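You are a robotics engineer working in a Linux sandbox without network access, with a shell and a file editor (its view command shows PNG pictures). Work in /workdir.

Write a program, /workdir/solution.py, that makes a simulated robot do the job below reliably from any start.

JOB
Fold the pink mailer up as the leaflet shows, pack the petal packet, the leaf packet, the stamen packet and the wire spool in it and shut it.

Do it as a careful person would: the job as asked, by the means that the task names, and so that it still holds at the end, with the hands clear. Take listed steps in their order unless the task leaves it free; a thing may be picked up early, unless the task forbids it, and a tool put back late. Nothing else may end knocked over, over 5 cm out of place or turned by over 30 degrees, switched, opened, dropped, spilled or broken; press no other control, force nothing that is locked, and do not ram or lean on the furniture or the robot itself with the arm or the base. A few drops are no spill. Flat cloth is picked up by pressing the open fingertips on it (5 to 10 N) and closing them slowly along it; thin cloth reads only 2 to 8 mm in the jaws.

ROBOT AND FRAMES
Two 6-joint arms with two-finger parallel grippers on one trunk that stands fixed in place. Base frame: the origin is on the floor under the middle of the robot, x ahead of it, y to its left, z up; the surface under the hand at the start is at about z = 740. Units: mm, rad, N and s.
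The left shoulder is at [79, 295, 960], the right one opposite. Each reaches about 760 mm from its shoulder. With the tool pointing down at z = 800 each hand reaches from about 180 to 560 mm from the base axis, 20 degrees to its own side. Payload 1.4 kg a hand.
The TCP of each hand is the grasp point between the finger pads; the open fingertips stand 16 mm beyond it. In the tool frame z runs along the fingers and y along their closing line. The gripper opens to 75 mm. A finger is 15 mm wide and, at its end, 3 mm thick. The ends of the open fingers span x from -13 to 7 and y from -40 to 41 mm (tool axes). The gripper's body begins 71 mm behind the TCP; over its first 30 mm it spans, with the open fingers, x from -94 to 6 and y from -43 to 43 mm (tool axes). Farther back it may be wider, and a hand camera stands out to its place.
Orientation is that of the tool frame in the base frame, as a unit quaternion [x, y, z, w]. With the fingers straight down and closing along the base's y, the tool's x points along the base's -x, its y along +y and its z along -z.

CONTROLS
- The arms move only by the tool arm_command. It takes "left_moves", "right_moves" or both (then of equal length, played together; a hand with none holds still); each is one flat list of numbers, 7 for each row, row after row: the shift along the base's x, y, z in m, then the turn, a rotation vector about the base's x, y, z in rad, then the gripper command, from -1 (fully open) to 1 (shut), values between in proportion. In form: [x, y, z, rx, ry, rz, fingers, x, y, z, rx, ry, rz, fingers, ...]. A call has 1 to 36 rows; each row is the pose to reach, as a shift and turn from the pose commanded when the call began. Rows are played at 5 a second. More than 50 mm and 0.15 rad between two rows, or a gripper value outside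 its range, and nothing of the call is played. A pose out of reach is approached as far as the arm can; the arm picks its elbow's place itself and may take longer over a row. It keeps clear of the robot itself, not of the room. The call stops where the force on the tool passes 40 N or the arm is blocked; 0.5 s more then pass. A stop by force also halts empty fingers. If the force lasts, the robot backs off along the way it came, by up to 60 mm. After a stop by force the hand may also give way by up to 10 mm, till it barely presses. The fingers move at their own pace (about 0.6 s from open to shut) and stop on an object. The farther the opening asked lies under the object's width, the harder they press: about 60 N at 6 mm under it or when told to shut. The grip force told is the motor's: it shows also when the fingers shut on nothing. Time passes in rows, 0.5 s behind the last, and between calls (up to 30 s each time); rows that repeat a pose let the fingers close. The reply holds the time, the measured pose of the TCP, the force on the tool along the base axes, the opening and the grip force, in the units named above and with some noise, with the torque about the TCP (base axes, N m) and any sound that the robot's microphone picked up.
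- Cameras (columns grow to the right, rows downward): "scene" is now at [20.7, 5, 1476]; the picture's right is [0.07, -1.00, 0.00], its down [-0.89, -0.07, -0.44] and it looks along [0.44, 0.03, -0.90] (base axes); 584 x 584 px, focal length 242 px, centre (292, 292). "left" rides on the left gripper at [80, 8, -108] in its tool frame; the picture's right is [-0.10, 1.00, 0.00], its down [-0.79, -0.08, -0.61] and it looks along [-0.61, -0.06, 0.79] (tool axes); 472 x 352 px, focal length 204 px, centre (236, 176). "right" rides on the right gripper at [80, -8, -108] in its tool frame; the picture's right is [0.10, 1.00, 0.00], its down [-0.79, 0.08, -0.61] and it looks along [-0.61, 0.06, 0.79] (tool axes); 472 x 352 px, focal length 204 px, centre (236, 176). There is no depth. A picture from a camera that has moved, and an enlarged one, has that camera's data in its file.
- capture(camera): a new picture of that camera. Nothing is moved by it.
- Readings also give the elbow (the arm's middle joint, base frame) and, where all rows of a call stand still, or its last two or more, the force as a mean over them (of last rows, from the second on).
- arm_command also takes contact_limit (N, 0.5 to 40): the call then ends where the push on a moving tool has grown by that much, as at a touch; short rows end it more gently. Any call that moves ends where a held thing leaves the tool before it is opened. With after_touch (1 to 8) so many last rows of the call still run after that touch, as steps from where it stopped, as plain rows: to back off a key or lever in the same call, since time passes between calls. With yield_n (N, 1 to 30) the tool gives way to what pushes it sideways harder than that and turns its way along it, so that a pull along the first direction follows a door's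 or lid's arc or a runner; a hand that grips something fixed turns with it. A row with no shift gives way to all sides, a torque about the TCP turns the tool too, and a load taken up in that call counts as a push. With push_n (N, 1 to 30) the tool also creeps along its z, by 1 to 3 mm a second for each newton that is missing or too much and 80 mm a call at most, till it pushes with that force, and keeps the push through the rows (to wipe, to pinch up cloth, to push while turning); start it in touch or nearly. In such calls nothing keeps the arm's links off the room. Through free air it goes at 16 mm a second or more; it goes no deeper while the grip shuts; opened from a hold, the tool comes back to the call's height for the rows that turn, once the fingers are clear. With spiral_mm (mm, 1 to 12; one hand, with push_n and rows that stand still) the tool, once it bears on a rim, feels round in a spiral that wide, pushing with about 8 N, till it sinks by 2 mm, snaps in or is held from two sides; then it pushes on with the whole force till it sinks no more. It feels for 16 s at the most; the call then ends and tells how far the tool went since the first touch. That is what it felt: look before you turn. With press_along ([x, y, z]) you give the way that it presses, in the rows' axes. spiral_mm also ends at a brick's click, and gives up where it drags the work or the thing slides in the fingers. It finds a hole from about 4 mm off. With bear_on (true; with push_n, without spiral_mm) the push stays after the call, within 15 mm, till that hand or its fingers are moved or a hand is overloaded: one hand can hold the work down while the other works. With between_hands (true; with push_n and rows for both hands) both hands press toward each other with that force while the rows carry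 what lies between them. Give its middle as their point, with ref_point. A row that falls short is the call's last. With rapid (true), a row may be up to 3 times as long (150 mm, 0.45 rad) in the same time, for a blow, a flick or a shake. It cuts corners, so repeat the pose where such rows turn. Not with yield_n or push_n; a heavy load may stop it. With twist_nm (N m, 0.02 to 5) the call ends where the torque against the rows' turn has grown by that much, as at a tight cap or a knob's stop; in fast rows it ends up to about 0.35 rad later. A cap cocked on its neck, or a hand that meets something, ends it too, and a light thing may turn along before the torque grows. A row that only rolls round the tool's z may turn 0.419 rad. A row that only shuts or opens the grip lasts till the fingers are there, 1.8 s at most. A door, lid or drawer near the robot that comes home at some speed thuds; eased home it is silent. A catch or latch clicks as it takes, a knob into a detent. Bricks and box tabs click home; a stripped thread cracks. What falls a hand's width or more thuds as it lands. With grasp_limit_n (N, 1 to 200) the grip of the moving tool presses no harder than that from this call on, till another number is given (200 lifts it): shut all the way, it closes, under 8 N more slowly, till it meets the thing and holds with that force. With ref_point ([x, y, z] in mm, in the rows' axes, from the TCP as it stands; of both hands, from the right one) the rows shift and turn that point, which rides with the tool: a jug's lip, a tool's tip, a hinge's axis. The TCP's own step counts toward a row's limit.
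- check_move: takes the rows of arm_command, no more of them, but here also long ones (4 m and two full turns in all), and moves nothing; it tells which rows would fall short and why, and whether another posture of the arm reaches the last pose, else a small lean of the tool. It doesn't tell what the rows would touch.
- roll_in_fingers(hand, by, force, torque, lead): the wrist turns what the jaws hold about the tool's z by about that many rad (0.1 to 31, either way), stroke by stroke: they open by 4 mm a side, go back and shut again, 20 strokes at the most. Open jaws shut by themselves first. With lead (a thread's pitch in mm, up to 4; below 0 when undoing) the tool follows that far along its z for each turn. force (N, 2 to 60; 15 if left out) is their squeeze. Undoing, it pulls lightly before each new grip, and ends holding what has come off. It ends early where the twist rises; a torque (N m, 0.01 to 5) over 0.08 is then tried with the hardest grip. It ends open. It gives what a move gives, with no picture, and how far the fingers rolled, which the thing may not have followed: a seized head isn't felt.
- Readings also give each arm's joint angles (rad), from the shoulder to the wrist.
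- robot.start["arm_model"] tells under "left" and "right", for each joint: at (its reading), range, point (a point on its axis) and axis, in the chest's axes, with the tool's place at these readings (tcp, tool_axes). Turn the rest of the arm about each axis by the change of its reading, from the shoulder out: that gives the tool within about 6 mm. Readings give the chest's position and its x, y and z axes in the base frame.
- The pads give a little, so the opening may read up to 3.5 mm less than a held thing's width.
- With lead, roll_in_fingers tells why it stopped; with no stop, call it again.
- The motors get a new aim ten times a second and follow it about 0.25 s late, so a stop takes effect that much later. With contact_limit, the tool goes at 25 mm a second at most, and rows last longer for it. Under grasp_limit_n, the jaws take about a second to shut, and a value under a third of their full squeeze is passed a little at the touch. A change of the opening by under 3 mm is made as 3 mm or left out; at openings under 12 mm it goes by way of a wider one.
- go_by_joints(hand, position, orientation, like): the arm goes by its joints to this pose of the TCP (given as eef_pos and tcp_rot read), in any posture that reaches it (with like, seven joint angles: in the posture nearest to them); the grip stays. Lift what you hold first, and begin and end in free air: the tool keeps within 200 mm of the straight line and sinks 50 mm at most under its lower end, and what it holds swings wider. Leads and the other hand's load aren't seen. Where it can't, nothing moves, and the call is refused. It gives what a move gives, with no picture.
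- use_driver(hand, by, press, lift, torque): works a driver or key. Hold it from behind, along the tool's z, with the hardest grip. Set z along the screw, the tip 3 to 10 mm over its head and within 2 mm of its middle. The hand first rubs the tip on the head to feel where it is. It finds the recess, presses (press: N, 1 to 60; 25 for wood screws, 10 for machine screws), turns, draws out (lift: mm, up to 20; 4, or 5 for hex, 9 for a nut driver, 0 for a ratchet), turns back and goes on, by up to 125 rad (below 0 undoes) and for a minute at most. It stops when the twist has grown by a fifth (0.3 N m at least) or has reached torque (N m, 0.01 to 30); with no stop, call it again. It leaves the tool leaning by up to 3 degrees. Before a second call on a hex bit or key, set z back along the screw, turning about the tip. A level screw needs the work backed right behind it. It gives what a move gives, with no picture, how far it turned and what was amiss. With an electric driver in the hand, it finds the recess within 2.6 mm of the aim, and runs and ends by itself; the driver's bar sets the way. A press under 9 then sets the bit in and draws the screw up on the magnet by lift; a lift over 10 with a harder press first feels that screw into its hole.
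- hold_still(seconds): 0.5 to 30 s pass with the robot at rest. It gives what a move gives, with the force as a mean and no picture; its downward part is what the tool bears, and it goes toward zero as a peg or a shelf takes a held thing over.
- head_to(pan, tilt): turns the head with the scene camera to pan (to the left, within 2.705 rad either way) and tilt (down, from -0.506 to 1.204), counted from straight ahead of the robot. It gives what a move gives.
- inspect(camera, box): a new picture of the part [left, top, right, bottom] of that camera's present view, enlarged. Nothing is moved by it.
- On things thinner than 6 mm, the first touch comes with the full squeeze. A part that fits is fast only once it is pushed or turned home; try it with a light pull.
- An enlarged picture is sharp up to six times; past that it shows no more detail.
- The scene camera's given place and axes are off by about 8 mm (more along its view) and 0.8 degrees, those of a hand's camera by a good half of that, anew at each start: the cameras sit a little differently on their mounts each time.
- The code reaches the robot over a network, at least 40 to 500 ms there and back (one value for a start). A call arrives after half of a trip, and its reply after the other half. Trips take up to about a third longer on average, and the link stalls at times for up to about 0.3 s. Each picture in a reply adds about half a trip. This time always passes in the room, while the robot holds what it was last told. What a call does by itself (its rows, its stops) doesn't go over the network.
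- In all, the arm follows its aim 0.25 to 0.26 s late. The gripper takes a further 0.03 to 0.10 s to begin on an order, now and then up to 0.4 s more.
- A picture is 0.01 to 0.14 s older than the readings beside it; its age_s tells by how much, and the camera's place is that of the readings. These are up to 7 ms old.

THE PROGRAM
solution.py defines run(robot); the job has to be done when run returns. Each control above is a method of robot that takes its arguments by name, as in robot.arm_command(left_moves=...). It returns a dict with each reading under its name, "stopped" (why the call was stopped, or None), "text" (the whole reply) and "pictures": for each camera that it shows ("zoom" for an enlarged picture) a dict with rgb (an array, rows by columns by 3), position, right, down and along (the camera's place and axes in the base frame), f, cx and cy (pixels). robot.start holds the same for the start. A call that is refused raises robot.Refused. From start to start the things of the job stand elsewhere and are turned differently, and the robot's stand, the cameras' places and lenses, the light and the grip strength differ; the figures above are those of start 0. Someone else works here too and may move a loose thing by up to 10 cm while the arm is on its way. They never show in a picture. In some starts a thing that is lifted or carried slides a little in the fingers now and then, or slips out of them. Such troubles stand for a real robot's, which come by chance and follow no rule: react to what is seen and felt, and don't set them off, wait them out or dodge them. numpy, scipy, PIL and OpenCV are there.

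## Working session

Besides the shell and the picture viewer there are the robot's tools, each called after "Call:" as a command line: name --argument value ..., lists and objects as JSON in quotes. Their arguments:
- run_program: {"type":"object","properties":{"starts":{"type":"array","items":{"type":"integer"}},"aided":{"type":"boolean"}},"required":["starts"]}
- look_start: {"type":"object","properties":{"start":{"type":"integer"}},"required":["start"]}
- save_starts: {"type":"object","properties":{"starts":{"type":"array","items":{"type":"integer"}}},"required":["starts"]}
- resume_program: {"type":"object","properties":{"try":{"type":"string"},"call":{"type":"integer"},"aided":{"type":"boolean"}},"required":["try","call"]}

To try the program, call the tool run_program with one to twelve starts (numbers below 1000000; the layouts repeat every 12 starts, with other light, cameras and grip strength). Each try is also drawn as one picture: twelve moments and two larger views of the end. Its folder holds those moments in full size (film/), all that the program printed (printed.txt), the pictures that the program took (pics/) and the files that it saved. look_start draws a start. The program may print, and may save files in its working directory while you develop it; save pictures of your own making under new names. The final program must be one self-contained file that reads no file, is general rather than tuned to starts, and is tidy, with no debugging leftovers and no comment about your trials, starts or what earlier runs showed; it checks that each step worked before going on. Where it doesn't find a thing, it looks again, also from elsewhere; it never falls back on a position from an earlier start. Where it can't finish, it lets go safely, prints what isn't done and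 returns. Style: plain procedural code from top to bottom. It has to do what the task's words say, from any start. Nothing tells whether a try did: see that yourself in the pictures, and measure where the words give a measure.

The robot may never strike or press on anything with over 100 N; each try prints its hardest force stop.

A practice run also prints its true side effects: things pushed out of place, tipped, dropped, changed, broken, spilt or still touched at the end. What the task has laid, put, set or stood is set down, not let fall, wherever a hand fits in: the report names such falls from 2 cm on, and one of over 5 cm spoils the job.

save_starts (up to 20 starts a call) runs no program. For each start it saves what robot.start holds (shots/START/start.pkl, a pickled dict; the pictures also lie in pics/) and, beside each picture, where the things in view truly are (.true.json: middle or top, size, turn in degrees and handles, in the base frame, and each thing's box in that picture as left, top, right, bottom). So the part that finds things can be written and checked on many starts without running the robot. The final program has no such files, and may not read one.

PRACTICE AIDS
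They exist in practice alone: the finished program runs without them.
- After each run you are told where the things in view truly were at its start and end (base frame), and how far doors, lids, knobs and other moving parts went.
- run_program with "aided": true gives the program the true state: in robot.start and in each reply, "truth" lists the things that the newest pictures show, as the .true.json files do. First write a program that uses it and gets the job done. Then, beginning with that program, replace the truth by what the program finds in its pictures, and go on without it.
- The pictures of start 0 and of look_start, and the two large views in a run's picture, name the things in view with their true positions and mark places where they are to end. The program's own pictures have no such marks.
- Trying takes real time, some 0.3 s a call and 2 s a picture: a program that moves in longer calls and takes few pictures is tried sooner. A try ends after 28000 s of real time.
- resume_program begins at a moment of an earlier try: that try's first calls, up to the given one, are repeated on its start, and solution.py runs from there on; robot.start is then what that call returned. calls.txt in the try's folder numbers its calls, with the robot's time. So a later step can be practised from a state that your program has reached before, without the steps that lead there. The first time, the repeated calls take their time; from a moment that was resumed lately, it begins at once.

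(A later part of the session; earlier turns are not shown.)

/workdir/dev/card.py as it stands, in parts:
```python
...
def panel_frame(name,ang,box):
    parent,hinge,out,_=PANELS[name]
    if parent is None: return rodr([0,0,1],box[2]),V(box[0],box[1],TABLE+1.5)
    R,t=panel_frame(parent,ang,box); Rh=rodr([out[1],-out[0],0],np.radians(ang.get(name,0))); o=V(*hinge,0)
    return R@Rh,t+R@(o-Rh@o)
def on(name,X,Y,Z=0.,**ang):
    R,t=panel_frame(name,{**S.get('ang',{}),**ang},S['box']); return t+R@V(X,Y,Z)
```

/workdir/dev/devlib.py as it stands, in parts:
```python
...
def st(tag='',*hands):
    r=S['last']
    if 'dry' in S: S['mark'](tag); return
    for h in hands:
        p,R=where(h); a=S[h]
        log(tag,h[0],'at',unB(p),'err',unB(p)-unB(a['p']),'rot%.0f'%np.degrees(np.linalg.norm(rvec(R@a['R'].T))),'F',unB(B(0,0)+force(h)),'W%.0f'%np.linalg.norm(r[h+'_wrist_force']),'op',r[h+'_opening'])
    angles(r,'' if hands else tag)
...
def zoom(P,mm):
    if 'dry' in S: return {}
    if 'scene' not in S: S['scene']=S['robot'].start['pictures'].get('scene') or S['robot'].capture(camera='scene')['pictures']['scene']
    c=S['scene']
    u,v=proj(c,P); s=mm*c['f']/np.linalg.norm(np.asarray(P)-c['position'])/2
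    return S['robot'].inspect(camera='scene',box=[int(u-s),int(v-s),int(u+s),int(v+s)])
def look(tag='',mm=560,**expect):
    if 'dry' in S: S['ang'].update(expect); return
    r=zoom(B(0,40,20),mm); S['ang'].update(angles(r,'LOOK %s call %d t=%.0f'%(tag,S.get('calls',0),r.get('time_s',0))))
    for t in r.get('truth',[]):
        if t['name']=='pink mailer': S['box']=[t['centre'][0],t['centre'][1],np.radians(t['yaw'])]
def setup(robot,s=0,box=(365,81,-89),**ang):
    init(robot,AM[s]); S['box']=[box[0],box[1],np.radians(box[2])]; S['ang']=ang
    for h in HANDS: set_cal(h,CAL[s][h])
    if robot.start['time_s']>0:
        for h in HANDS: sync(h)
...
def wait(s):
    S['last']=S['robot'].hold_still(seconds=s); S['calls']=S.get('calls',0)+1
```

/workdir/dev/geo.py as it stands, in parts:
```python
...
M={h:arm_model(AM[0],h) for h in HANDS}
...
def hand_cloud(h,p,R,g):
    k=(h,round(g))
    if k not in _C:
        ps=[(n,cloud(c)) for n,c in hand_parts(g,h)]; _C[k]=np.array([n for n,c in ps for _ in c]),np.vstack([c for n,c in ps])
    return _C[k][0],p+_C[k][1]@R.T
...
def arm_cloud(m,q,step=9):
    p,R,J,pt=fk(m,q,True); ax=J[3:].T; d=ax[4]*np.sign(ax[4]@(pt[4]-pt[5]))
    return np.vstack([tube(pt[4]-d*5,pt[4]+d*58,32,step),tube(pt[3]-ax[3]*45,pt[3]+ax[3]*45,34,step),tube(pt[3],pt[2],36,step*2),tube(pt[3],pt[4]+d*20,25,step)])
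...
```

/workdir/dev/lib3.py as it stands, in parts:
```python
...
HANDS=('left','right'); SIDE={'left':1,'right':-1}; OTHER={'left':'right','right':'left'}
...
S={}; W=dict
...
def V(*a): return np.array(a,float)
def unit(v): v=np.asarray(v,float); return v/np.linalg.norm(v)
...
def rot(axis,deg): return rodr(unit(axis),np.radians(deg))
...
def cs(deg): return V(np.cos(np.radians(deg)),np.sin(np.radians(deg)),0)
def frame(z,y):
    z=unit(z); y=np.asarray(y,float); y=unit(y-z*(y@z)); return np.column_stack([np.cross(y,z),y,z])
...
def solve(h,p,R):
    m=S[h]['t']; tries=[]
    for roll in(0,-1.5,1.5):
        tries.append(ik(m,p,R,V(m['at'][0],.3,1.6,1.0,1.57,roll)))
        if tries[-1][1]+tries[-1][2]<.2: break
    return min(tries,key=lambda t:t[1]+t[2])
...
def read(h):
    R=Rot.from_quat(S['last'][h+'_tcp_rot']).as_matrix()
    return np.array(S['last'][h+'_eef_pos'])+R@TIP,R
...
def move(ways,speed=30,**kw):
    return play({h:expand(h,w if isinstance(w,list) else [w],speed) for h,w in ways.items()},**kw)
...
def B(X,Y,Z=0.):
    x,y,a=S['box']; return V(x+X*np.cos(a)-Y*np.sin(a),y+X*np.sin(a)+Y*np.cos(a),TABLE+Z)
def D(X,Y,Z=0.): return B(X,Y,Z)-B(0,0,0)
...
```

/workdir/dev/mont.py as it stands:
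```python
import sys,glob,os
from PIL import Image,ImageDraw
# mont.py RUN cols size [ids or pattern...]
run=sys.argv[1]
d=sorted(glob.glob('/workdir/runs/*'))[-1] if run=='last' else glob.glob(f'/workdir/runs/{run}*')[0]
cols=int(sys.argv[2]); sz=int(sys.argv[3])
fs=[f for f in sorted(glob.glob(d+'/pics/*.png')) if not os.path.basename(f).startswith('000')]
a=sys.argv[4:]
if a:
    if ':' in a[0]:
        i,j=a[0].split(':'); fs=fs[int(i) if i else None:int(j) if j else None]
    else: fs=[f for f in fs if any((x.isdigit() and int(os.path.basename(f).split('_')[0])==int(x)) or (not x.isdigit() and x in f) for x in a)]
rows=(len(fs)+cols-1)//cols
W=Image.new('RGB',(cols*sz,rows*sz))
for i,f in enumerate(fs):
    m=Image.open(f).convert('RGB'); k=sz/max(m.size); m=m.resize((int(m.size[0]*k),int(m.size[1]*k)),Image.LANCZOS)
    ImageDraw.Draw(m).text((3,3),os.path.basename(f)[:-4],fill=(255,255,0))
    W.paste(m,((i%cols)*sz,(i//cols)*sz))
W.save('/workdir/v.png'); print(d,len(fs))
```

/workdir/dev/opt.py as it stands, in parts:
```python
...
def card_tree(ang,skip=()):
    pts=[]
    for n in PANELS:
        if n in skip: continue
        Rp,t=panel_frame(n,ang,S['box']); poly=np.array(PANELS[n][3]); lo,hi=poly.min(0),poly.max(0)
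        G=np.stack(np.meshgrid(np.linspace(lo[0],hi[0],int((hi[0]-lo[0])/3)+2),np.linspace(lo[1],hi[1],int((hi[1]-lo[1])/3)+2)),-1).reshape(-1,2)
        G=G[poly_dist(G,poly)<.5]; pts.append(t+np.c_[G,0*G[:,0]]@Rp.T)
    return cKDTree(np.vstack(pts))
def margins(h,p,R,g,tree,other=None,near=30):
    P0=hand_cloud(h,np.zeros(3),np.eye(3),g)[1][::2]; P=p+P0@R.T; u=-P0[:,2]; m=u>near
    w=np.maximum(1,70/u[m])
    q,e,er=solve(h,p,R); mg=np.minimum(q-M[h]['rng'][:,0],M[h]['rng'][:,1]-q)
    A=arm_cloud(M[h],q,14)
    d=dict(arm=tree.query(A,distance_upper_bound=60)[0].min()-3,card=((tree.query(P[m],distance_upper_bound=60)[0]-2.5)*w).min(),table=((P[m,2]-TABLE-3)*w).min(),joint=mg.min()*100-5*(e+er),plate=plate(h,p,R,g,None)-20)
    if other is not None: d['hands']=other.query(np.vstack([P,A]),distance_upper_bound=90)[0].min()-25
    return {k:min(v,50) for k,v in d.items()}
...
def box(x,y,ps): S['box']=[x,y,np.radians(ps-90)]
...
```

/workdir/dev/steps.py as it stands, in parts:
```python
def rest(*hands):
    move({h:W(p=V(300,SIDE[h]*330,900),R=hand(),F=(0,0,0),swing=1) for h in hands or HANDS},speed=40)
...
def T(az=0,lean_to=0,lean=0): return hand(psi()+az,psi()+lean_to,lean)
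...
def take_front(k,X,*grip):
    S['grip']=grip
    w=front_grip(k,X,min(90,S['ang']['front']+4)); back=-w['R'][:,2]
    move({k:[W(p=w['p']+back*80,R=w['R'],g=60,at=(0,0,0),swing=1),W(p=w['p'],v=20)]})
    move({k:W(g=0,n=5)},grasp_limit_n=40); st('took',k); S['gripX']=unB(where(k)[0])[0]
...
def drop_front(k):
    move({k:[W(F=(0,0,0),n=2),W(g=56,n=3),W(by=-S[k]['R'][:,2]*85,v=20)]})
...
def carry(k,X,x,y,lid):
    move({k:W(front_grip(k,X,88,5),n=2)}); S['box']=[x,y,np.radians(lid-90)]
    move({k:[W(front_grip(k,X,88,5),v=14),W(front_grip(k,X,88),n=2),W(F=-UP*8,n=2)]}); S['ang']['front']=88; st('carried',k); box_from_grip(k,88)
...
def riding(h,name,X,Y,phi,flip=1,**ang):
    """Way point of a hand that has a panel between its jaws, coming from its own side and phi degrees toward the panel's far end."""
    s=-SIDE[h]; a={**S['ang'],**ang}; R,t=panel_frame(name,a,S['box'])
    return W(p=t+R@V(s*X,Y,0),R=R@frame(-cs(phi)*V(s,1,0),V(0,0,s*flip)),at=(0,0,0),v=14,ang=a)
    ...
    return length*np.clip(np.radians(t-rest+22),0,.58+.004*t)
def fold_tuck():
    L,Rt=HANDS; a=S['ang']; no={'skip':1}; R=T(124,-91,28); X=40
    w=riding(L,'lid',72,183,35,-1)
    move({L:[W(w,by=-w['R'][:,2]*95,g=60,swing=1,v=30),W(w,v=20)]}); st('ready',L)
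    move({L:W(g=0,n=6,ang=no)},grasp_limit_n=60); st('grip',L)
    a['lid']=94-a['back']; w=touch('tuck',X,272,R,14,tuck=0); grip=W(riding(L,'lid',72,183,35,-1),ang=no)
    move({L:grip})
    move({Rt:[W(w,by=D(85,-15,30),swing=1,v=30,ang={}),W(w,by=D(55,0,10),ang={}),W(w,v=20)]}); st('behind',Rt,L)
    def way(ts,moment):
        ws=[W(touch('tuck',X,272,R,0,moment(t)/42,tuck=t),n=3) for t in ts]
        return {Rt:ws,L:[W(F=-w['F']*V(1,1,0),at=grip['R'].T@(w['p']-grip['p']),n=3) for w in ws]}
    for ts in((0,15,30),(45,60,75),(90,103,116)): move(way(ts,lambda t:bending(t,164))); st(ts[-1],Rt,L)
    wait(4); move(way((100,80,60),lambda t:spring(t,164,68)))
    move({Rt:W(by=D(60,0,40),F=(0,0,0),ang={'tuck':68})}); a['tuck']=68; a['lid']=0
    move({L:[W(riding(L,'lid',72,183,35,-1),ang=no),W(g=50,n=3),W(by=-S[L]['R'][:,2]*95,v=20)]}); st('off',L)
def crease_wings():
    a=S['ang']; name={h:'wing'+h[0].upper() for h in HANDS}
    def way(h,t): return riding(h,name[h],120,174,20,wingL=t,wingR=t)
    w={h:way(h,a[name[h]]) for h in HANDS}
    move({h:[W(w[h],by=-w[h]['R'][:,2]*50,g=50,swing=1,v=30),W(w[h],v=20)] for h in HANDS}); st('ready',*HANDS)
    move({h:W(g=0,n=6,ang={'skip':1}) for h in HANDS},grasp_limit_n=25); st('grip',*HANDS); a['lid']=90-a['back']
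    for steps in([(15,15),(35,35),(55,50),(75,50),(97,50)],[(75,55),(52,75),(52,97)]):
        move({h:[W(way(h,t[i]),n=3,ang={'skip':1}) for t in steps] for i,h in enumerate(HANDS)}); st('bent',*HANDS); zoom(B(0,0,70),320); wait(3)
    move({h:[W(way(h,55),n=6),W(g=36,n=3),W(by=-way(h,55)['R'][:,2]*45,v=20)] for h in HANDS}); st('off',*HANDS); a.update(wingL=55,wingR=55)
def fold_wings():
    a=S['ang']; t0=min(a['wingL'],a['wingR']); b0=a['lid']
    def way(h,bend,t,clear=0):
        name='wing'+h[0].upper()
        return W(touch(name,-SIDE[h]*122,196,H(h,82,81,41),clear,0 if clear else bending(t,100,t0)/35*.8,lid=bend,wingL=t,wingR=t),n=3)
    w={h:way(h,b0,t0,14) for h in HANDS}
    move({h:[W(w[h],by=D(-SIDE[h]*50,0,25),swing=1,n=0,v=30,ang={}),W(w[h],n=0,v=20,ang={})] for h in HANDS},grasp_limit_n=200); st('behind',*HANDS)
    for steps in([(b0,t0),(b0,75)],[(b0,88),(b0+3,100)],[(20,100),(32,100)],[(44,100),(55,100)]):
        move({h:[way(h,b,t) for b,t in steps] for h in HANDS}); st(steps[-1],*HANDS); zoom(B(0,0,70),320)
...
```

```bash
cd /workdir; ls runs | tail -8; ls runs/036_start0 runs/036_start0/pics | head -60; tail -30 runs/036_start0/calls.txt | cut -c1-120; cat runs/036_start0/log.txt | cut -c1-200
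```

```text
029_start0
030_start0
031_start0
032_start0
033_start0
034_start0
035_start0
036_start0
runs/036_start0:
calls.txt
film
film.png
log.txt
pics
printed.txt
solution.py

runs/036_start0/pics:
296_zoom.json
296_zoom.png
312_scene.json
312_scene.png
313_zoom.json
313_zoom.png
317_zoom.json
317_zoom.png
320_zoom.json
320_zoom.png
325_zoom.json
325_zoom.png
328_zoom.json
328_zoom.png
330_zoom.json
330_zoom.png
332_zoom.json
332_zoom.png
334_zoom.json
334_zoom.png
338_zoom.json
338_zoom.png
249 657.2 s arm_command
250 657.7 s capture
251 658.3 s inspect
252 663.7 s arm_command
253 668.0 s arm_command
254 671.9 s arm_command
255 672.3 s inspect
256 676.3 s hold_still
257 679.4 s arm_command
258 679.8 s inspect
259 683.8 s hold_still
260 687.9 s arm_command
261 692.4 s arm_command
262 692.8 s inspect
263 697.3 s arm_command
264 699.3 s arm_command
265 699.7 s inspect
266 701.9 s arm_command
267 702.3 s inspect
268 704.6 s arm_command
269 704.9 s inspect
270 707.2 s arm_command
271 707.5 s inspect
272 711.5 s hold_still
273 713.9 s arm_command
274 717.9 s arm_command
275 718.2 s inspect
276 722.6 s arm_command
277 723.7 s go_by_joints
278 724.8 s go_by_joints
ready l at [-70.6  60.5 129.7] err [ 1.4 -1.6  1.8] rot0 F [-0.6  0.   0.2] W2 op 60.3
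     wingL=-4 lid=-1 topL=81 tuck=-1 innerL=98 outerL=90 back=89 front=89 wingR=5 topR=80 [([402.0, -2.0, 741.0], -91.0, 0)]
grip l at [-69.7  61.2 129.8] err [ 2.3 -0.8  2. ] rot0 F [-1.3 -0.5  0.4] W3 op 2.2
     wingL=-1 lid=-1 tuck=-1 [([402.0, -2.0, 743.0], -90.0, 1)]
behind r at [ 42.2  78.4 219.7] err [ 2.2 -0.7  1. ] rot0 F [-0.2 -0.2 -0. ] W6 op 0.3
behind l at [-70.7  52.3 129.1] err [ 1.3 -2.   1.3] rot1 F [ 0.3  1.2 -0.2] W4 op 2.2
     tuck=-1 lid=2 [([401.0, -2.0, 742.0], -91.0, 0)]
30 r at [ 44.9  38.3 208.6] err [ 4.9  6.7 -3.8] rot1 F [-0.7 -3.6 -1.2] W8 op 0.1
30 l at [-70.9  52.3 128.4] err [ 1.1 -1.9  0.6] rot0 F [-1.6  1.9  0. ] W2 op 2.2
     wingL=1 tuck=15 lid=4 [([400.0, -3.0, 742.0], -92.0, 0)]
75 r at [ 44.3  28.4 200.5] err [ 4.3 18.2 13.8] rot4 F [-2.3 -1.6 -7.9] W8 op 0.1
75 l at [-70.9  50.9 128.1] err [ 1.1 -3.4  0.3] rot1 F [-1.   0.5  0.3] W2 op 2.2
     tuck=26 lid=5 [([400.0, -2.0, 741.0], -92.0, 0)]
116 r at [ 37.5  42.5 174.1] err [-2.5 31.1 16. ] rot7 F [-0.6 -1.  -5.2] W7 op 0.0
116 l at [-68.   48.  128.3] err [ 4.  -6.3  0.5] rot2 F [-1.3 -2.   0.7] W2 op 2.2
     tuck=32 lid=6 innerR=100 [([400.0, -3.0, 741.0], -92.0, 0)]
off l at [-147.9   58.9  180.6] err [ 1.9  1.8 -1.7] rot0 F [-1.5 -1.5  0.9] W3 op 50.4
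     tuck=16 lid=1 outerR=90 [([400.0, -6.0, 741.0], -91.0, 0)]
    LOOK tuck call 12 t=0 tuck=16 
ready l at [-119.5   59.7  115.2] err [ 0.5 -0.3 -3.7] rot1 F [-0.7 -0.3  0.9] W6 op 50.4
ready r at [120.2  57.5 116.9] err [ 0.3 -0.2 -2.1] rot1 F [ 0.3 -0.1  0.7] W3 op 49.8
     lid=1 tuck=16 
grip l at [-119.4   60.   115.3] err [ 0.6 -0.  -3.7] rot1 F [-0.8 -0.4  0.9] W5 op 2.4
grip r at [120.1  57.5 116.6] err [ 0.2 -0.2 -2.5] rot1 F [ 0.6 -0.6  0.7] W1 op 2.4
     lid=-2 tuck=16 [([401.0, -6.0, 743.0], -91.0, 2)]
bent l at [-78.5  25.8 119.8] err [4.2 0.  0.9] rot2 F [-0.9 -0.8  0.5] W3 op 2.4
bent r at [113.2  34.  116.9] err [ 5.   0.7 -2. ] rot1 F [-1.8  1.  -1. ] W4 op 2.4
     wingL=95 wingR=52 lid=0 tuck=16 [([404.0, -13.0, 746.0], -91.0, 0)]
bent l at [-111.    35.4  117.3] err [-3.8  2.9 -1.7] rot1 F [ 1.7  1.4 -0.8] W3 op 2.4
bent r at [ 78.4  24.2 117.1] err [-4.3 -1.5 -1.9] rot1 F [0.7 0.7 0.1] W4 op 2.4
     wingL=55 wingR=94 lid=0 tuck=16 [([405.0, 0.0, 744.0], -93.0, 0)]
off l at [-130.2   -2.1  138.4] err [-0.1  1.   4. ] rot1 F [ 1.9  2.9 -2.5] W4 op 36.4
off r at [130.6  -1.9 137.6] err [0.5 1.2 3.3] rot1 F [-2.2  3.1 -2.7] W4 op 36.4
     wingR=53 wingL=50 lid=-1 tuck=16 [([403.0, -17.0, 741.0], -88.0, 0)]
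    LOOK creased call 20 t=0 tuck=16 
behind l at [-125.    43.4  140.1] err [ 0.5 -1.8 -0.8] rot1 F [0.2 1.1 0.1] W2 op 0.0
behind r at [124.4  42.9 136.7] err [-1.  -2.3 -4.2] rot1 F [ 1.  -0.2  1.2] W5 op 0.0
     lid=-1 tuck=16 
(2, 75) l at [-96.7  22.2 142.6] err [ 5.3 -4.2  1.6] rot1 F [0.1 0.3 0.5] W4 op 0.0
(2, 75) r at [ 96.6  21.9 139.5] err [-5.4 -4.4 -1.5] rot1 F [0.4 0.  1.2] W5 op 0.0
     lid=1 tuck=16 [([375.0, -18.0, 741.0], -86.0, 0)]
(5, 100) l at [-80.6  19.8 143.3] err [6.7 0.9 4.3] rot1 F [-0.1  0.1  0.4] W4 op 0.0
(5, 100) r at [ 81.3  20.3 140.5] err [-6.1  1.4  1.5] rot1 F [-0.3  0.2  0.2] W6 op 0.0
     lid=1 tuck=16 [([365.0, -10.0, 741.0], -86.0, 0)]
(32, 100) l at [-82.5  -9.8 118.3] err [5.1 0.8 5.5] rot2 F [ 0.7  0.1 -0.1] W5 op 0.0
(32, 100) r at [ 81.4 -10.  117.9] err [-6.2  0.6  5.1] rot2 F [-0.3  0.1 -0.2] W4 op 0.0
     lid=2 tuck=15 [([337.0, -11.0, 741.0], -87.0, 0)]
(55, 100) l at [-82.1 -23.   87.9] err [5.6 1.  6.1] rot2 F [0.5 0.  0.1] W2 op 0.0
(55, 100) r at [ 79.8 -23.   89.6] err [-7.9  1.   7.8] rot2 F [ 0.2  0.1 -0.3] W1 op 0.0
     lid=2 back=91 [([322.0, -10.0, 741.0], -88.0, 0)]
off l at [-157.9  -21.8  112.2] err [-0.1  2.3  0.4] rot0 F [ 0.5 -0.2 -0.6] W3 op 0.0
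off r at [158.1 -22.7 113.9] err [0.4 1.3 2.1] rot0 F [-0.4  0.  -0.5] W1 op 0.0
     frontearR=90 lid=2 [([321.0, -10.0, 741.0], -87.0, 0)]
    LOOK wings call 28 t=0 tuck=15 lid=2 
NOTE 722.6 ['left hand out of reach, approached as far as the arm can: row 16 (row 16: the arm would meet the other arm; short by 13.0 mm and 0.0 rad)', 'right hand out of reach, approached as far as 
```

View /workdir/start0/pics/000_scene.png

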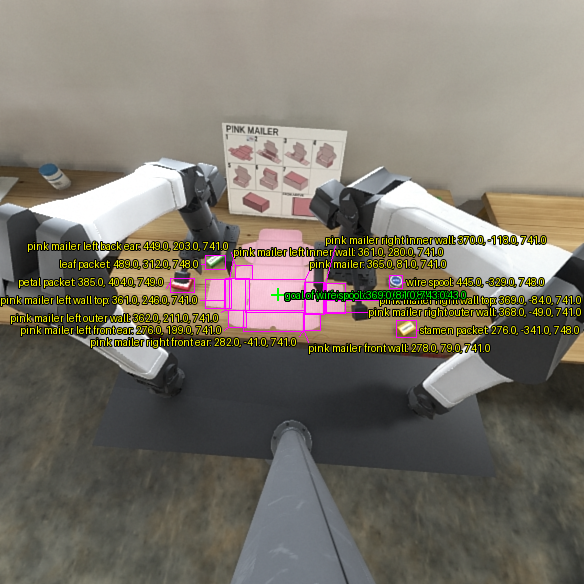

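```bash
cd /workdir; ls runs/001_start0/pics runs/002*/pics 2>/dev/null | head -30; ls *.png; python3 dev/mont.py 036 4 300 zoom
```

```text
runs/002_start0/pics:
000_left.json
000_left.png
000_right.json
000_right.png
000_scene.json
000_scene.png
002_scene.json
002_scene.png
003_zoom.json
003_zoom.png
004_zoom.json
004_zoom.png
005_zoom.json
005_zoom.png
006_zoom.json
006_zoom.png
v.png
/workdir/runs/036_start0 10
```

View /workdir/v.png

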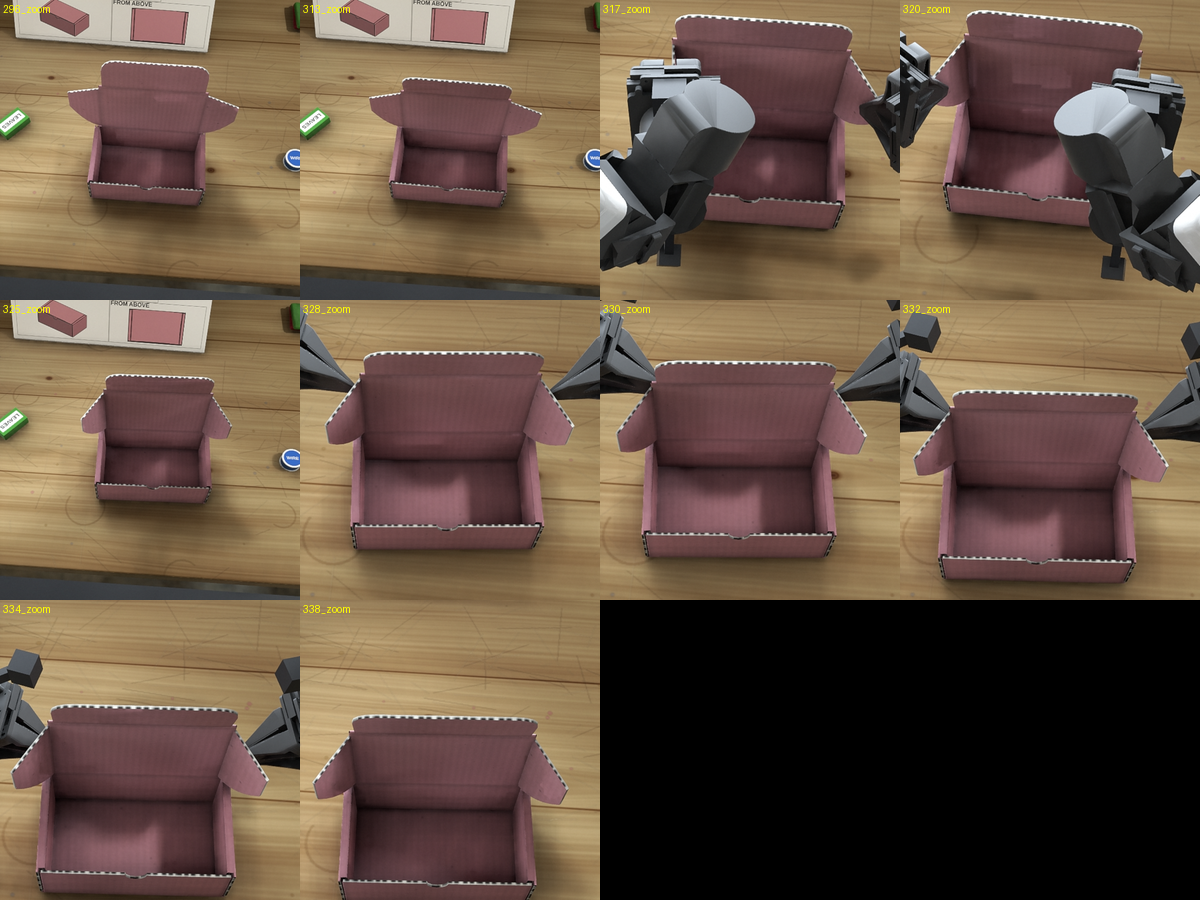

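View /workdir/runs/002_start0/pics/003_zoom.png

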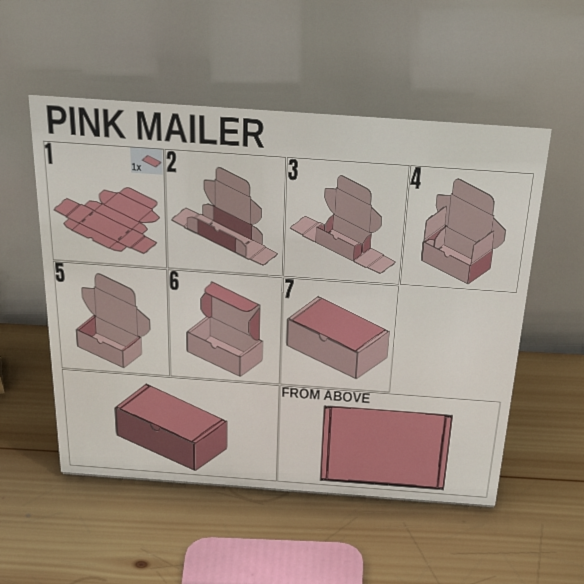

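```bash
cd /workdir/dev
cat t5.py | head -8; cat > t7.py <<'E'
exec(open('opt.py').read())
import itertools,sys
base=dict(front=90,back=90,**{k+e:v for e in'LR' for k,v in dict(frontear=90,backear=90,outer=90,top=80,inner=100).items()})
def ride(h,name,X,Y,phi,flip,a):
    s=-SIDE[h]; R,t=panel_frame(name,a,S['box']); return t+R@V(s*X,Y,0),R@frame(-cs(phi)*V(s,1,0),V(0,0,s*flip))
def clouds(h,p,R):
    return np.vstack([hand_cloud(h,p,R,3)[1][::4],arm_cloud(M[h],solve(h,p,R)[0],14)])
if __name__=='__main__':
  for x in(400,460,520):
    box(x,0,0); angs=[dict(base,lid=l,wingL=90,wingR=90) for l in(0,28)]; res={}
    for h in HANDS:
        n='wing'+h[0].upper(); trees=[card_tree(a,(n,)) for a in angs]; res[h]=[]
        for flip in(1,-1):
            for phi in range(0,91,15):
                ps=[ride(h,n,122,188,phi,flip,a) for a in angs]; L=[margins(h,*p,3,t) for p,t in zip(ps,trees)]; d={k:round(min(m[k] for m in L)) for k in L[0]}
                if min(d.values())>-25: res[h].append((flip,phi,d,[clouds(h,*p) for p in ps]))
    print(x,[(f,p,min(d.values()),min(d,key=d.get)) for f,p,d,_ in res['left']])
    for a in res['left']:
        print('   ',a[:2],[(b[:2],round(min(cKDTree(u).query(v)[0].min() for u,v in zip(a[3],b[3])))) for b in res['right']])
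E
time python3 t7.py
```

```text
exec(open('opt.py').read())
from multiprocessing import Pool
base=dict(front=89,back=88,lid=0,wingR=0,wingL=-4,**{k+e:v for e in'LR' for k,v in dict(frontear=90,backear=90,outer=90,top=80,inner=100).items()})
def touch(name,X,Y,a,clear=0):
    def f(R):
        p=on(name,X,Y,0,**a); n=on(name,X,Y,-1,**a)-p
        return p+n*(1.5+clear+reachout(R,-n,20))
    return f
400 [(1, 45, 26, 'card'), (1, 60, 2, 'card'), (1, 75, -2, 'card'), (1, 90, -3, 'card')]
    (1, 45) [((1, 45), 22), ((1, 60), 44), ((1, 75), 63), ((1, 90), 63)]
    (1, 60) [((1, 45), 43), ((1, 60), 20), ((1, 75), 41), ((1, 90), 59)]
    (1, 75) [((1, 45), 63), ((1, 60), 42), ((1, 75), 16), ((1, 90), 40)]
    (1, 90) [((1, 45), 63), ((1, 60), 59), ((1, 75), 39), ((1, 90), 14)]
460 [(1, 30, -19, 'joint'), (1, 45, 26, 'card'), (1, 60, 2, 'card'), (1, 75, -2, 'card'), (1, 90, -13, 'joint')]
    (1, 30) [((1, 30), 45), ((1, 45), 57), ((1, 60), 63), ((1, 75), 63), ((1, 90), 65)]
    (1, 45) [((1, 30), 57), ((1, 45), 34), ((1, 60), 52), ((1, 75), 63), ((1, 90), 63)]
    (1, 60) [((1, 30), 63), ((1, 45), 52), ((1, 60), 30), ((1, 75), 50), ((1, 90), 63)]
    (1, 75) [((1, 30), 63), ((1, 45), 63), ((1, 60), 51), ((1, 75), 28), ((1, 90), 48)]
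    (1, 90) [((1, 30), 66), ((1, 45), 63), ((1, 60), 63), ((1, 75), 48), ((1, 90), 26)]
520 [(1, 30, -4, 'joint'), (1, 45, 26, 'card'), (1, 60, 2, 'card'), (1, 75, -2, 'card')]
    (1, 30) [((1, 30), 55), ((1, 45), 63), ((1, 60), 63), ((1, 75), 63)]
    (1, 45) [((1, 30), 63), ((1, 45), 44), ((1, 60), 58), ((1, 75), 63)]
    (1, 60) [((1, 30), 63), ((1, 45), 58), ((1, 60), 38), ((1, 75), 56)]
    (1, 75) [((1, 30), 63), ((1, 45), 63), ((1, 60), 57), ((1, 75), 38)]
real	0m3.462s
user	0m3.477s
sys	0m0.088s
```

```bash
cd /workdir/dev; cat > t8.py <<'E'
exec(open('t7.py').read().split('if __name__')[0])
from multiprocessing import Pool
def job(b):
    box(*b); h='left'
    angs=[dict(base,lid=l,tuck=t,wingL=90,wingR=90) for l,t in((28,0),(38,40),(48,80),(52,110),(68,103))]
    trees=[card_tree(a,('tuck',)) for a in angs]; out=[]
    for flip in(1,-1):
        for phi in range(-50,51,10):
            L=[margins(h,*ride(h,'tuck',68,256,phi,flip,a),3,t) for a,t in zip(angs,trees)]; d={k:round(min(m[k] for m in L)) for k in L[0]}
            out.append((min(d.values()),flip,phi,' '.join('%s%d@%d'%(k[0],v,np.argmin([m[k] for m in L])) for k,v in d.items() if v<30)))
    return b,sorted(out,reverse=True)[:2]
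with Pool(2) as p:
    for r in p.map(job,[(x,y,a) for x in(400,470) for y in(-60,30) for a in(-30,0,30,60,90)]): print(*r)
E
time python3 t8.py
```

```text
(400, -60, -30) [(-65, -1, 0, 'c14@4 t-23@4 j-65@1'), (-84, 1, 10, 'c-3@4 t-52@4 j-84@4')]
(400, -60, 0) [(-71, 1, -10, 'c12@4 t-9@4 j-71@3'), (-71, -1, 10, 'c4@4 t-45@4 j-71@4')]
(400, -60, 30) [(-146, -1, 10, 'c4@4 t-45@4 j-146@0 p-9@4'), (-153, -1, 0, 'c14@4 t-23@4 j-153@0 p-3@4')]
(400, -60, 60) [(-146, 1, -30, 'c12@0 t28@4 j-146@0 p-20@0'), (-147, 1, -20, 'c19@4 t9@4 j-147@4 p-20@2')]
(400, -60, 90) [(-30, 1, -10, 'c12@4 t-9@4 j-30@0 p-20@2'), (-49, 1, 0, 'c6@4 t-25@4 j-49@4 p-20@2')]
(400, 30, -30) [(-112, -1, 0, 'c14@4 t-23@4 j-112@1'), (-119, 1, 10, 'c-3@4 t-52@4 j-119@4')]
(400, 30, 0) [(-35, -1, 0, 'c14@4 t-23@4 j-35@4'), (-65, -1, -10, 'c15@0 t-3@4 j-65@0')]
(400, 30, 30) [(-112, -1, 0, 'c14@4 t-23@4 j-112@0 p-3@4'), (-128, -1, -10, 'c15@0 t-3@4 j-128@0 p18@2')]
(400, 30, 60) [(-165, 1, -20, 'c19@4 t9@4 j-165@4 p-20@2'), (-174, 1, -10, 'c12@4 t-9@4 j-174@4 p-20@2')]
(400, 30, 90) [(-43, 1, -10, 'c12@4 t-9@4 j-43@0 p-20@2'), (-61, 1, 0, 'c6@4 t-25@4 j-61@4 p-20@2')]
(470, -60, -30) [(-86, -1, 0, 'c14@4 t-23@4 j-86@1'), (-98, 1, 10, 'c-3@4 t-52@4 j-98@4')]
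(470, -60, 0) [(-43, -1, 0, 'c14@4 t-23@4 j-43@0'), (-55, -1, 10, 'c4@4 t-45@4 j-55@4')]
(470, -60, 30) [(-133, -1, 10, 'c4@4 t-45@4 j-133@0'), (-142, -1, 0, 'c14@4 t-23@4 j-142@0')]
(470, -60, 60) [(-180, 1, -40, 'c-2@0 j-180@4 p29@0'), (-182, 1, -30, 'c12@0 t28@4 j-182@4 p-3@4')]
(470, -60, 90) [(-64, 1, -10, 'c12@4 t-9@4 j-64@4 p-20@2'), (-64, 1, -20, 'c19@4 t9@4 j-64@0 p-20@2')]
(470, 30, -30) [(-138, 1, 10, 'c-3@4 t-52@4 j-138@4'), (-139, -1, 0, 'c14@4 t-23@4 j-139@4')]
(470, 30, 0) [(-23, -1, 0, 'c14@4 t-23@4 j-20@0'), (-37, 1, 0, 'c6@4 t-25@4 j-37@2')]
(470, 30, 30) [(-107, -1, 0, 'c14@4 t-23@4 j-107@0'), (-109, -1, 10, 'c4@4 t-45@4 j-109@4')]
(470, 30, 60) [(-192, -1, 0, 'c14@4 t-23@4 j-192@0 p-20@4'), (-194, -1, 10, 'c4@4 t-45@4 j-194@0 p-20@2')]
(470, 30, 90) [(-82, 1, -10, 'c12@4 t-9@4 j-82@4 p-20@2'), (-84, 1, -20, 'c19@4 t9@4 j-84@0 p-20@2')]
real	0m17.336s
user	0m31.571s
sys	0m0.080s
```

```bash
cd /workdir/dev; cat > t9.py <<'E'
exec(open('t7.py').read().split('if __name__')[0])
from multiprocessing import Pool
def job(b):
    x,X,Y=b; box(x,0,0); h='left'
    angs=[dict(base,lid=l,tuck=t,wingL=92,wingR=92) for l,t in((8,68),(26,58),(26,68))]
    trees=[card_tree(a,('wingL',)) for a in angs]; out=[]
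    for phi in range(24,49,4):
        L=[margins(h,*ride(h,'wingL',X,Y,phi,1,a),3,t) for a,t in zip(angs,trees)]; d={k:round(min(m[k] for m in L)) for k in L[0]}
        d['hh']=round(min(cKDTree(clouds('left',*ride('left','wingL',X,Y,phi,1,a))).query(clouds('right',*ride('right','wingR',X,Y,phi,1,a)))[0].min() for a in angs[:2]))-25
        out.append((min(d.values()),phi,' '.join('%s%d'%(k[0],v) for k,v in d.items() if v<30)))
    return b,sorted(out,reverse=True)[:3]
with Pool(2) as p:
    for r in p.map(job,[(x,X,Y) for x in(470,500,530) for X,Y in((120,174),(125,174),(125,182),(120,166))]): print(*r)
E
time python3 t9.py
```

```text
(470, 120, 174) [(-1, 40, 'c-1 t27 h8'), (-1, 32, 'c-1 t9 j3 h16'), (-2, 48, 'c-2 h3')]
(470, 125, 174) [(2, 32, 'c4 t7 j2 h15'), (-1, 36, 'c-1 t16 j20 h9'), (-2, 48, 'c-2 h1')]
(470, 125, 182) [(1, 32, 'c1 t14 j4 h14'), (-1, 36, 'c-1 t23 j22 h9'), (-2, 48, 'c-2 h1')]
(470, 120, 166) [(-1, 48, 'c-1 h3'), (-1, 32, 'c-1 t2 j1 h16'), (-2, 44, 'c-2 t29 h4')]
(500, 120, 174) [(-1, 40, 'c-1 t27 h12'), (-1, 32, 'c-1 t9 j9 h21'), (-2, 48, 'c-2 h7')]
(500, 125, 174) [(4, 32, 'c4 t7 j8 h20'), (-1, 36, 'c-1 t16 j25 h15'), (-2, 48, 'c-2 h6')]
(500, 125, 182) [(1, 32, 'c1 t14 j9 h19'), (-1, 36, 'c-1 t23 j27 h15'), (-2, 48, 'c-2 h6')]
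(500, 120, 166) [(-1, 48, 'c-1 h7'), (-1, 32, 'c-1 t2 j8 h21'), (-2, 44, 'c-2 t29 h10')]
(530, 120, 174) [(0, 28, 'c3 t1 j0 h29'), (-1, 40, 'c-1 t27 h16'), (-1, 32, 'c-1 t9 j16 h25')]
(530, 125, 174) [(4, 32, 'c4 t7 j14 h24'), (-1, 36, 'c-1 t16 h20'), (-2, 48, 'c-2 h11')]
(530, 125, 182) [(1, 32, 'c1 t14 j16 h24'), (0, 28, 'c7 t6 j0 h29'), (-1, 36, 'c-1 t23 h20')]
(530, 120, 166) [(-1, 48, 'c-1 h12'), (-1, 32, 'c-1 t2 j15 h25'), (-2, 44, 'c-2 t29 h15')]
real	0m2.187s
user	0m3.797s
sys	0m0.108s
```

```bash
cd /workdir/dev; cp steps.py steps_old1.py; python3 - <<'E'
s=open('steps.py').read()
s=s[:s.index('def fold_tuck')]
s+='''def fold_tuck():
    L,Rt=HANDS; a=S['ang']; no={'skip':1}
    take_front(Rt,52,90,-90,35); carry(Rt,52,440,-10,-20)
    def way(lid,t,F=0): return W(riding(L,'tuck',62,260,36,lid=lid,tuck=t),F=D(0,F))
    w=way(a['lid'],a['tuck'])
    move({L:[W(w,by=-w['R'][:,2]*60,g=60,swing=1,v=30),W(w,v=20)]}); st('ready',L)
    move({L:W(g=0,n=6,ang=no)},grasp_limit_n=40); st('grip',L)
    for steps in([(8,20),(10,45),(0,70,1)],[(-14,93,2),(-28,116,2.8)]): move({L:[W(way(*s),ang=no) for s in steps]}); st(steps[-1],L,Rt)
    zoom(B(0,30,90),350); wait(5)
    move({L:[W(way(-10,90,1),ang=no),W(way(2,66),ang=no),W(g=40,n=3),W(by=-way(2,66)['R'][:,2]*60,v=20)]}); st('off',L); a.update(tuck=66,lid=-3)
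    carry(Rt,52,420,0,0); drop_front(Rt)
def vee(h,X,rl,rt,spin,flip,lift=0,**ang):
    """Way point that sets one fingertip on the lid and one on the tuck, rl and rt mm from the crease between them."""
    p,q=on('lid',X,229.6-rl,-1.5,**ang),on('tuck',X,229.6+rt,-1.5,**ang); y=unit(p-q); z=np.cross(y,D(1,0))
    return W(p=(p+q)/2-z*(lift+5.5*abs(cs(spin)[1])),R=frame(rot(y,SIDE[h]*spin*-1)@z,y*flip),g=np.linalg.norm(p-q),at=(0,0,0),v=12,ang=ang)
def fold_wings():
    L,Rt=HANDS; a=S['ang']; name={h:'wing'+h[0].upper() for h in HANDS}; no={'skip':1}
    def way(h,t,lid,x,phi=32,F=0):
        S['box'][0]=x; return W(riding(h,name[h],125,174,phi,lid=lid,wingL=t,wingR=t),F=-UP*F)
    x=S['box'][0]; w={h:way(h,a[name[h]],a['lid'],x) for h in HANDS}
    move({h:[W(w[h],by=-w[h]['R'][:,2]*50,g=50,swing=1,v=30),W(w[h],v=20)] for h in HANDS}); st('ready',*HANDS)
    move({h:W(g=0,n=6,ang=no) for h in HANDS},grasp_limit_n=25); st('grip',*HANDS); S['box'][1:]=[0,-np.pi/2]
    for steps in([(15,0,x),(35,0,450),(55,0,480)],[(75,0,510),(93,2,520)],[(93,14,520,32,.5),(93,27,520,33,1)]):
        move({h:[W(way(h,*s),n=4,ang=no) for s in steps] for h in HANDS}); st(steps[-1],*HANDS); zoom(B(0,0,70),320)
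    a.update(lid=26,wingL=90,wingR=90); R=T(70,-125,35)
    move({L:W(F=-UP*2.5,n=3),Rt:[W(g=22,F=(0,0,0),n=3),W(by=-S[Rt]['R'][:,2]*40,v=15),W(by=D(60,0,30),ang={})]}); st('free',L,Rt)
    def cage(lid,lift=0,F=0): return W(p=on('lid',20,229.6,0,lid=lid)+UP*(lift-1),R=R,g=18,F=-UP*F,v=12,ang={'lid':lid})
    move({Rt:[W(cage(26,40),by=D(60,0,0),swing=1,v=30),cage(26,30),cage(26,3),cage(30,0,2)]}); st('caged',L,Rt); zoom(B(0,0,70),320)
    move({L:[W(g=22,F=(0,0,0),n=3),W(by=-S[L]['R'][:,2]*40,v=15),W(by=D(-60,0,30),ang={})]}); st('free',L,Rt)
    move({Rt:[cage(38,0,3),cage(47,0,3),cage(57,0,3)]}); st('down',Rt); wait(5); zoom(B(0,0,70),320)
    move({Rt:[W(by=UP*30,F=(0,0,0),v=5),W(by=D(40,0,50))]}); st('off',Rt); a.update(lid=52)
'''
open('steps.py','w').write(s)
E
cat > e22.py <<'E'
def run(robot):
    setup(robot,box=(402,-2,-91),front=89,back=89,lid=-1,tuck=0,wingR=5,wingL=-4,**{k+e:v for e in'LR' for k,v in dict(frontear=90,backear=90,outer=90,top=80,inner=100).items()}); S['watch']=['lid','tuck']
    if 'dry' in S: rest(); st('rest')
    fold_tuck(); rest(); look('tuck'); fold_wings(); rest(); look('wings',mm=350)
E
./mk.sh lib3.py cal_const.py card.py devlib.py steps.py e22.py; python3 dry.py caged down '(93, 27, 520, 33, 1)' '(-28, 116, 2.8)'; cat log.txt
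```

```text
rest t=3 n=1 {}
took t=10 n=3 {'r front/fing': -25}
carried t=14 n=5 {'r front/fing': -25}
    box from grip [ 439.9  -10.  -110. ]
UNREACHABLE left [537.6  72.1 980.2] 5 14 [  2.2  11.3   3.   14.8   6.3 -15.3]
UNREACHABLE left [531.7  57.  968.4] 3 13 [  2.4  11.7   3.   14.8   6.  -15.2]
UNREACHABLE left [525.7  42.  956.7] 2 11 [  2.7  12.    3.   14.8   6.1 -15.1]
UNREACHABLE left [522.2  32.9 949.6] 10 15 [  2.9  10.7   4.8  14.8   6.  -14.6]
UNREACHABLE left [520.5  28.7 946.3] 1 9 [  3.1  10.8   4.6  14.8   6.3 -14.4]
UNREACHABLE left [519.8  26.9 944.9] 1 9 [  3.1  10.9   4.6  14.8   6.4 -14.4]
ready t=20 n=6 {}
UNREACHABLE left [519.8  26.9 944.9] 1 9 [  3.1  10.9   4.6  14.8   6.4 -14.4]
UNREACHABLE left [519.8  26.9 944.9] 1 9 [  3.1  10.9   4.6  14.8   6.4 -14.4]
UNREACHABLE left [519.8  26.9 944.9] 1 9 [  3.1  10.9   4.6  14.8   6.4 -14.4]
UNREACHABLE left [519.8  26.9 944.9] 1 9 [  3.1  10.9   4.6  14.8   6.4 -14.4]
UNREACHABLE left [519.8  26.9 944.9] 1 9 [  3.1  10.9   4.6  14.8   6.4 -14.4]
UNREACHABLE left [519.8  26.9 944.9] 1 9 [  3.1  10.9   4.6  14.8   6.4 -14.4]
grip t=22 n=7 {}
UNREACHABLE left [513.8  29.1 944.1] 5 4 [  3.1  11.9   3.   14.8   6.4 -16. ]
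(0, 70, 1) t=26 n=8 {}
(-28, 116, 2.8) t=29 n=9 {}
off t=38 n=10 {}
carried t=42 n=12 {'r front/fing': -25}
    box from grip [419.8   0.  -90. ]
ready t=57 n=15 {'r front/fing': -25}
grip t=59 n=16 {}
(55, 0, 480) t=62 n=17 {}
(93, 2, 520) t=64 n=18 {'hands': 18}
(93, 27, 520, 33, 1) t=67 n=19 {'hands': 28}
free t=70 n=20 {'l wingL/fing': -7, 'r tuck/fing': 2}
caged t=78 n=21 {'l wingL/fing': -9, 'l tuck/fing': -3}
free t=81 n=22 {'l tuck/fing': 2}
down t=84 n=23 {}
off t=92 n=24 {'r tuck/fing': -24}
end t=97 n=25 {}cat: log.txt: No such file or directory
```

```bash
cd /workdir/dev; cat > t10.py <<'E'
exec(open('t7.py').read().split('if __name__')[0])
from multiprocessing import Pool
def job(b):
    box(*b); h='left'
    angs=[dict(base,lid=l,tuck=t,wingL=0,wingR=0) for l,t in((-3,0),(0,60),(-28,116),(0,66))]
    trees=[card_tree(a,('tuck',)) for a in angs]; out=[]
    for flip in(1,-1):
        for phi in range(10,70,6):
            L=[margins(h,*ride(h,'tuck',62,260,phi,flip,a),3,t) for a,t in zip(angs,trees)]; d={k:round(min(m[k] for m in L)) for k in L[0]}
            out.append((min(d.values()),flip,phi,' '.join('%s%d@%d'%(k[0],v,np.argmin([m[k] for m in L])) for k,v in d.items() if v<30)))
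    return b,sorted(out,reverse=True)[:2]
with Pool(2) as p:
    for r in p.map(job,[(x,y,a) for x in(380,410) for y in(-40,20) for a in(-20,-10,0)]): print(*r)
E
time python3 t10.py
```

```text
(380, -40, -20) [(8, -1, 34, 'c9@2 j8@0'), (5, -1, 40, 'c14@2 j5@0')]
(380, -40, -10) [(9, -1, 34, 'c9@2 j10@2'), (5, 1, 10, 'c5@2 j7@2')]
(380, -40, 0) [(-4, -1, 34, 'c9@2 j-4@2'), (-6, 1, 10, 'c5@2 j-6@2')]
(380, 20, -20) [(-5, -1, 46, 'c22@2 j-5@0'), (-6, -1, 52, 'j-6@0')]
(380, 20, -10) [(8, -1, 34, 'c9@2 j8@2'), (5, -1, 28, 'c5@2 j13@2')]
(380, 20, 0) [(4, -1, 22, 'c4@2 j5@2'), (1, -1, 16, 'c1@2 j10@2')]
(410, -40, -20) [(-16, -1, 10, 'c-1@0 j-16@0'), (-17, 1, 16, 'c12@2 j-17@0')]
(410, -40, -10) [(14, -1, 40, 'c14@2 j14@2'), (11, 1, 16, 'c12@2 j11@2')]
(410, -40, 0) [(2, 1, 10, 'c5@2 j2@2'), (2, -1, 40, 'c14@2 j2@2')]
(410, 20, -20) [(-24, -1, 40, 'c14@2 j-24@0'), (-25, -1, 34, 'c9@2 j-25@0')]
(410, 20, -10) [(11, -1, 40, 'c14@2 j11@2'), (9, 1, 16, 'c12@2 j9@2')]
(410, 20, 0) [(5, -1, 28, 'c5@2 j8@2'), (4, -1, 22, 'c4@2 j14@2')]
real	0m4.958s
user	0m9.345s
sys	0m0.076s
```

```bash
cd /workdir/dev; sed -i "s/carry(Rt,52,440,-10,-20)/carry(Rt,52,410,-15,-10)/; s/riding(L,'tuck',62,260,36,/riding(L,'tuck',62,260,40,/; s/\[(75,0,510),(93,2,520)\],\[(93,14,520,32,.5),(93,27,520,33,1)\]/[(75,2,515),(92,7,535)],[(92,17,535,32,.5),(92,27,535,33,1)]/" steps.py; ./mk.sh lib3.py cal_const.py card.py devlib.py steps.py e22.py; python3 dry.py caged down '(92, 27, 535, 33, 1)' '(-28, 116, 2.8)'
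```

```text
rest t=3 n=1 {}
took t=10 n=3 {'r front/fing': -25}
carried t=13 n=5 {'r front/fing': -25}
    box from grip [ 409.9  -15.  -100. ]
UNREACHABLE left [491.5  80.3 983.4] 37 10 [  2.4   8.1   7.8  14.8   7.2 -14. ]Traceback (most recent call last):
  File "/workdir/dev/dry.py", line 48, in <module>
    run(rb); mark('end')
    ~~~^^^^
  File "<string>", line 447, in run
  File "<string>", line 418, in fold_tuck
  File "<string>", line 136, in move
  File "/workdir/dev/dry.py", line 40, in expand
    rs=_e(h,[w],speed)
  File "<string>", line 95, in expand
AssertionError
```

View /workdir/v.png

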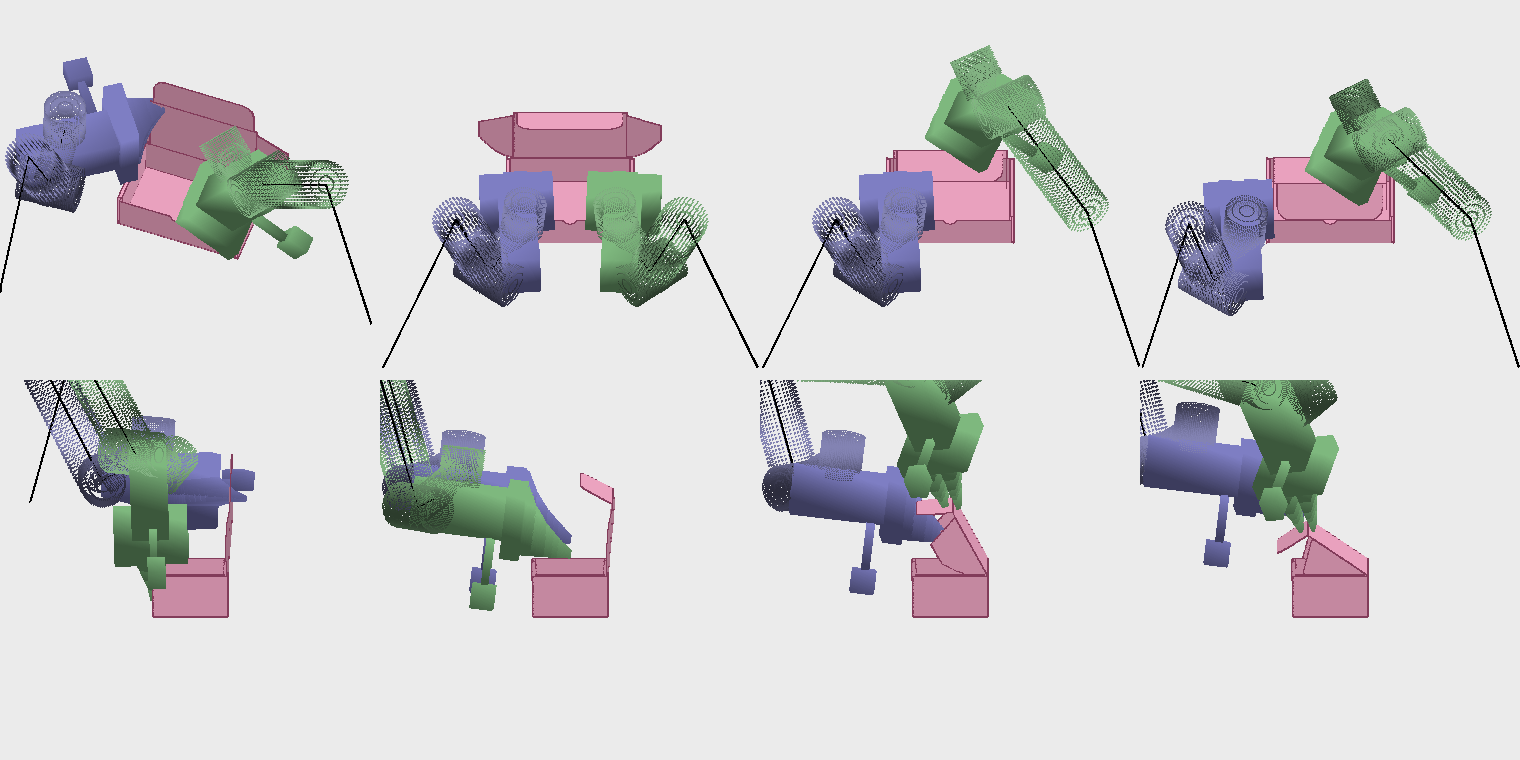

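```bash
cd /workdir/dev; sed -i "s/W(w,by=-w\['R'\]\[:,2\]\*60,g=60,swing=1,v=30)/W(w,by=D(-55,0,0),g=60,swing=1,v=30)/" steps.py; ./mk.sh lib3.py cal_const.py card.py devlib.py steps.py e22.py; python3 dry.py
```

```text
rest t=3 n=1 {}
took t=10 n=3 {'r front/fing': -25}
carried t=13 n=5 {'r front/fing': -25}
    box from grip [ 409.9  -15.  -100. ]
ready t=19 n=6 {}
grip t=21 n=7 {}
(0, 70, 1) t=25 n=8 {}
(-28, 116, 2.8) t=28 n=9 {}
off t=37 n=10 {}
carried t=41 n=12 {'r front/fing': -25}
    box from grip [419.8   0.  -90. ]
ready t=55 n=15 {'r front/fing': -25}
grip t=57 n=16 {}
(55, 0, 480) t=60 n=17 {}
(92, 7, 535) t=63 n=18 {'hands': 32}
(92, 27, 535, 33, 1) t=65 n=19 {}
free t=69 n=20 {'l wingL/fing': -7}
caged t=76 n=21 {'l wingL/fing': -9, 'l tuck/fing': -2}
free t=80 n=22 {}
down t=83 n=23 {}
off t=91 n=24 {'r tuck/fing': -24}
end t=96 n=25 {}
```

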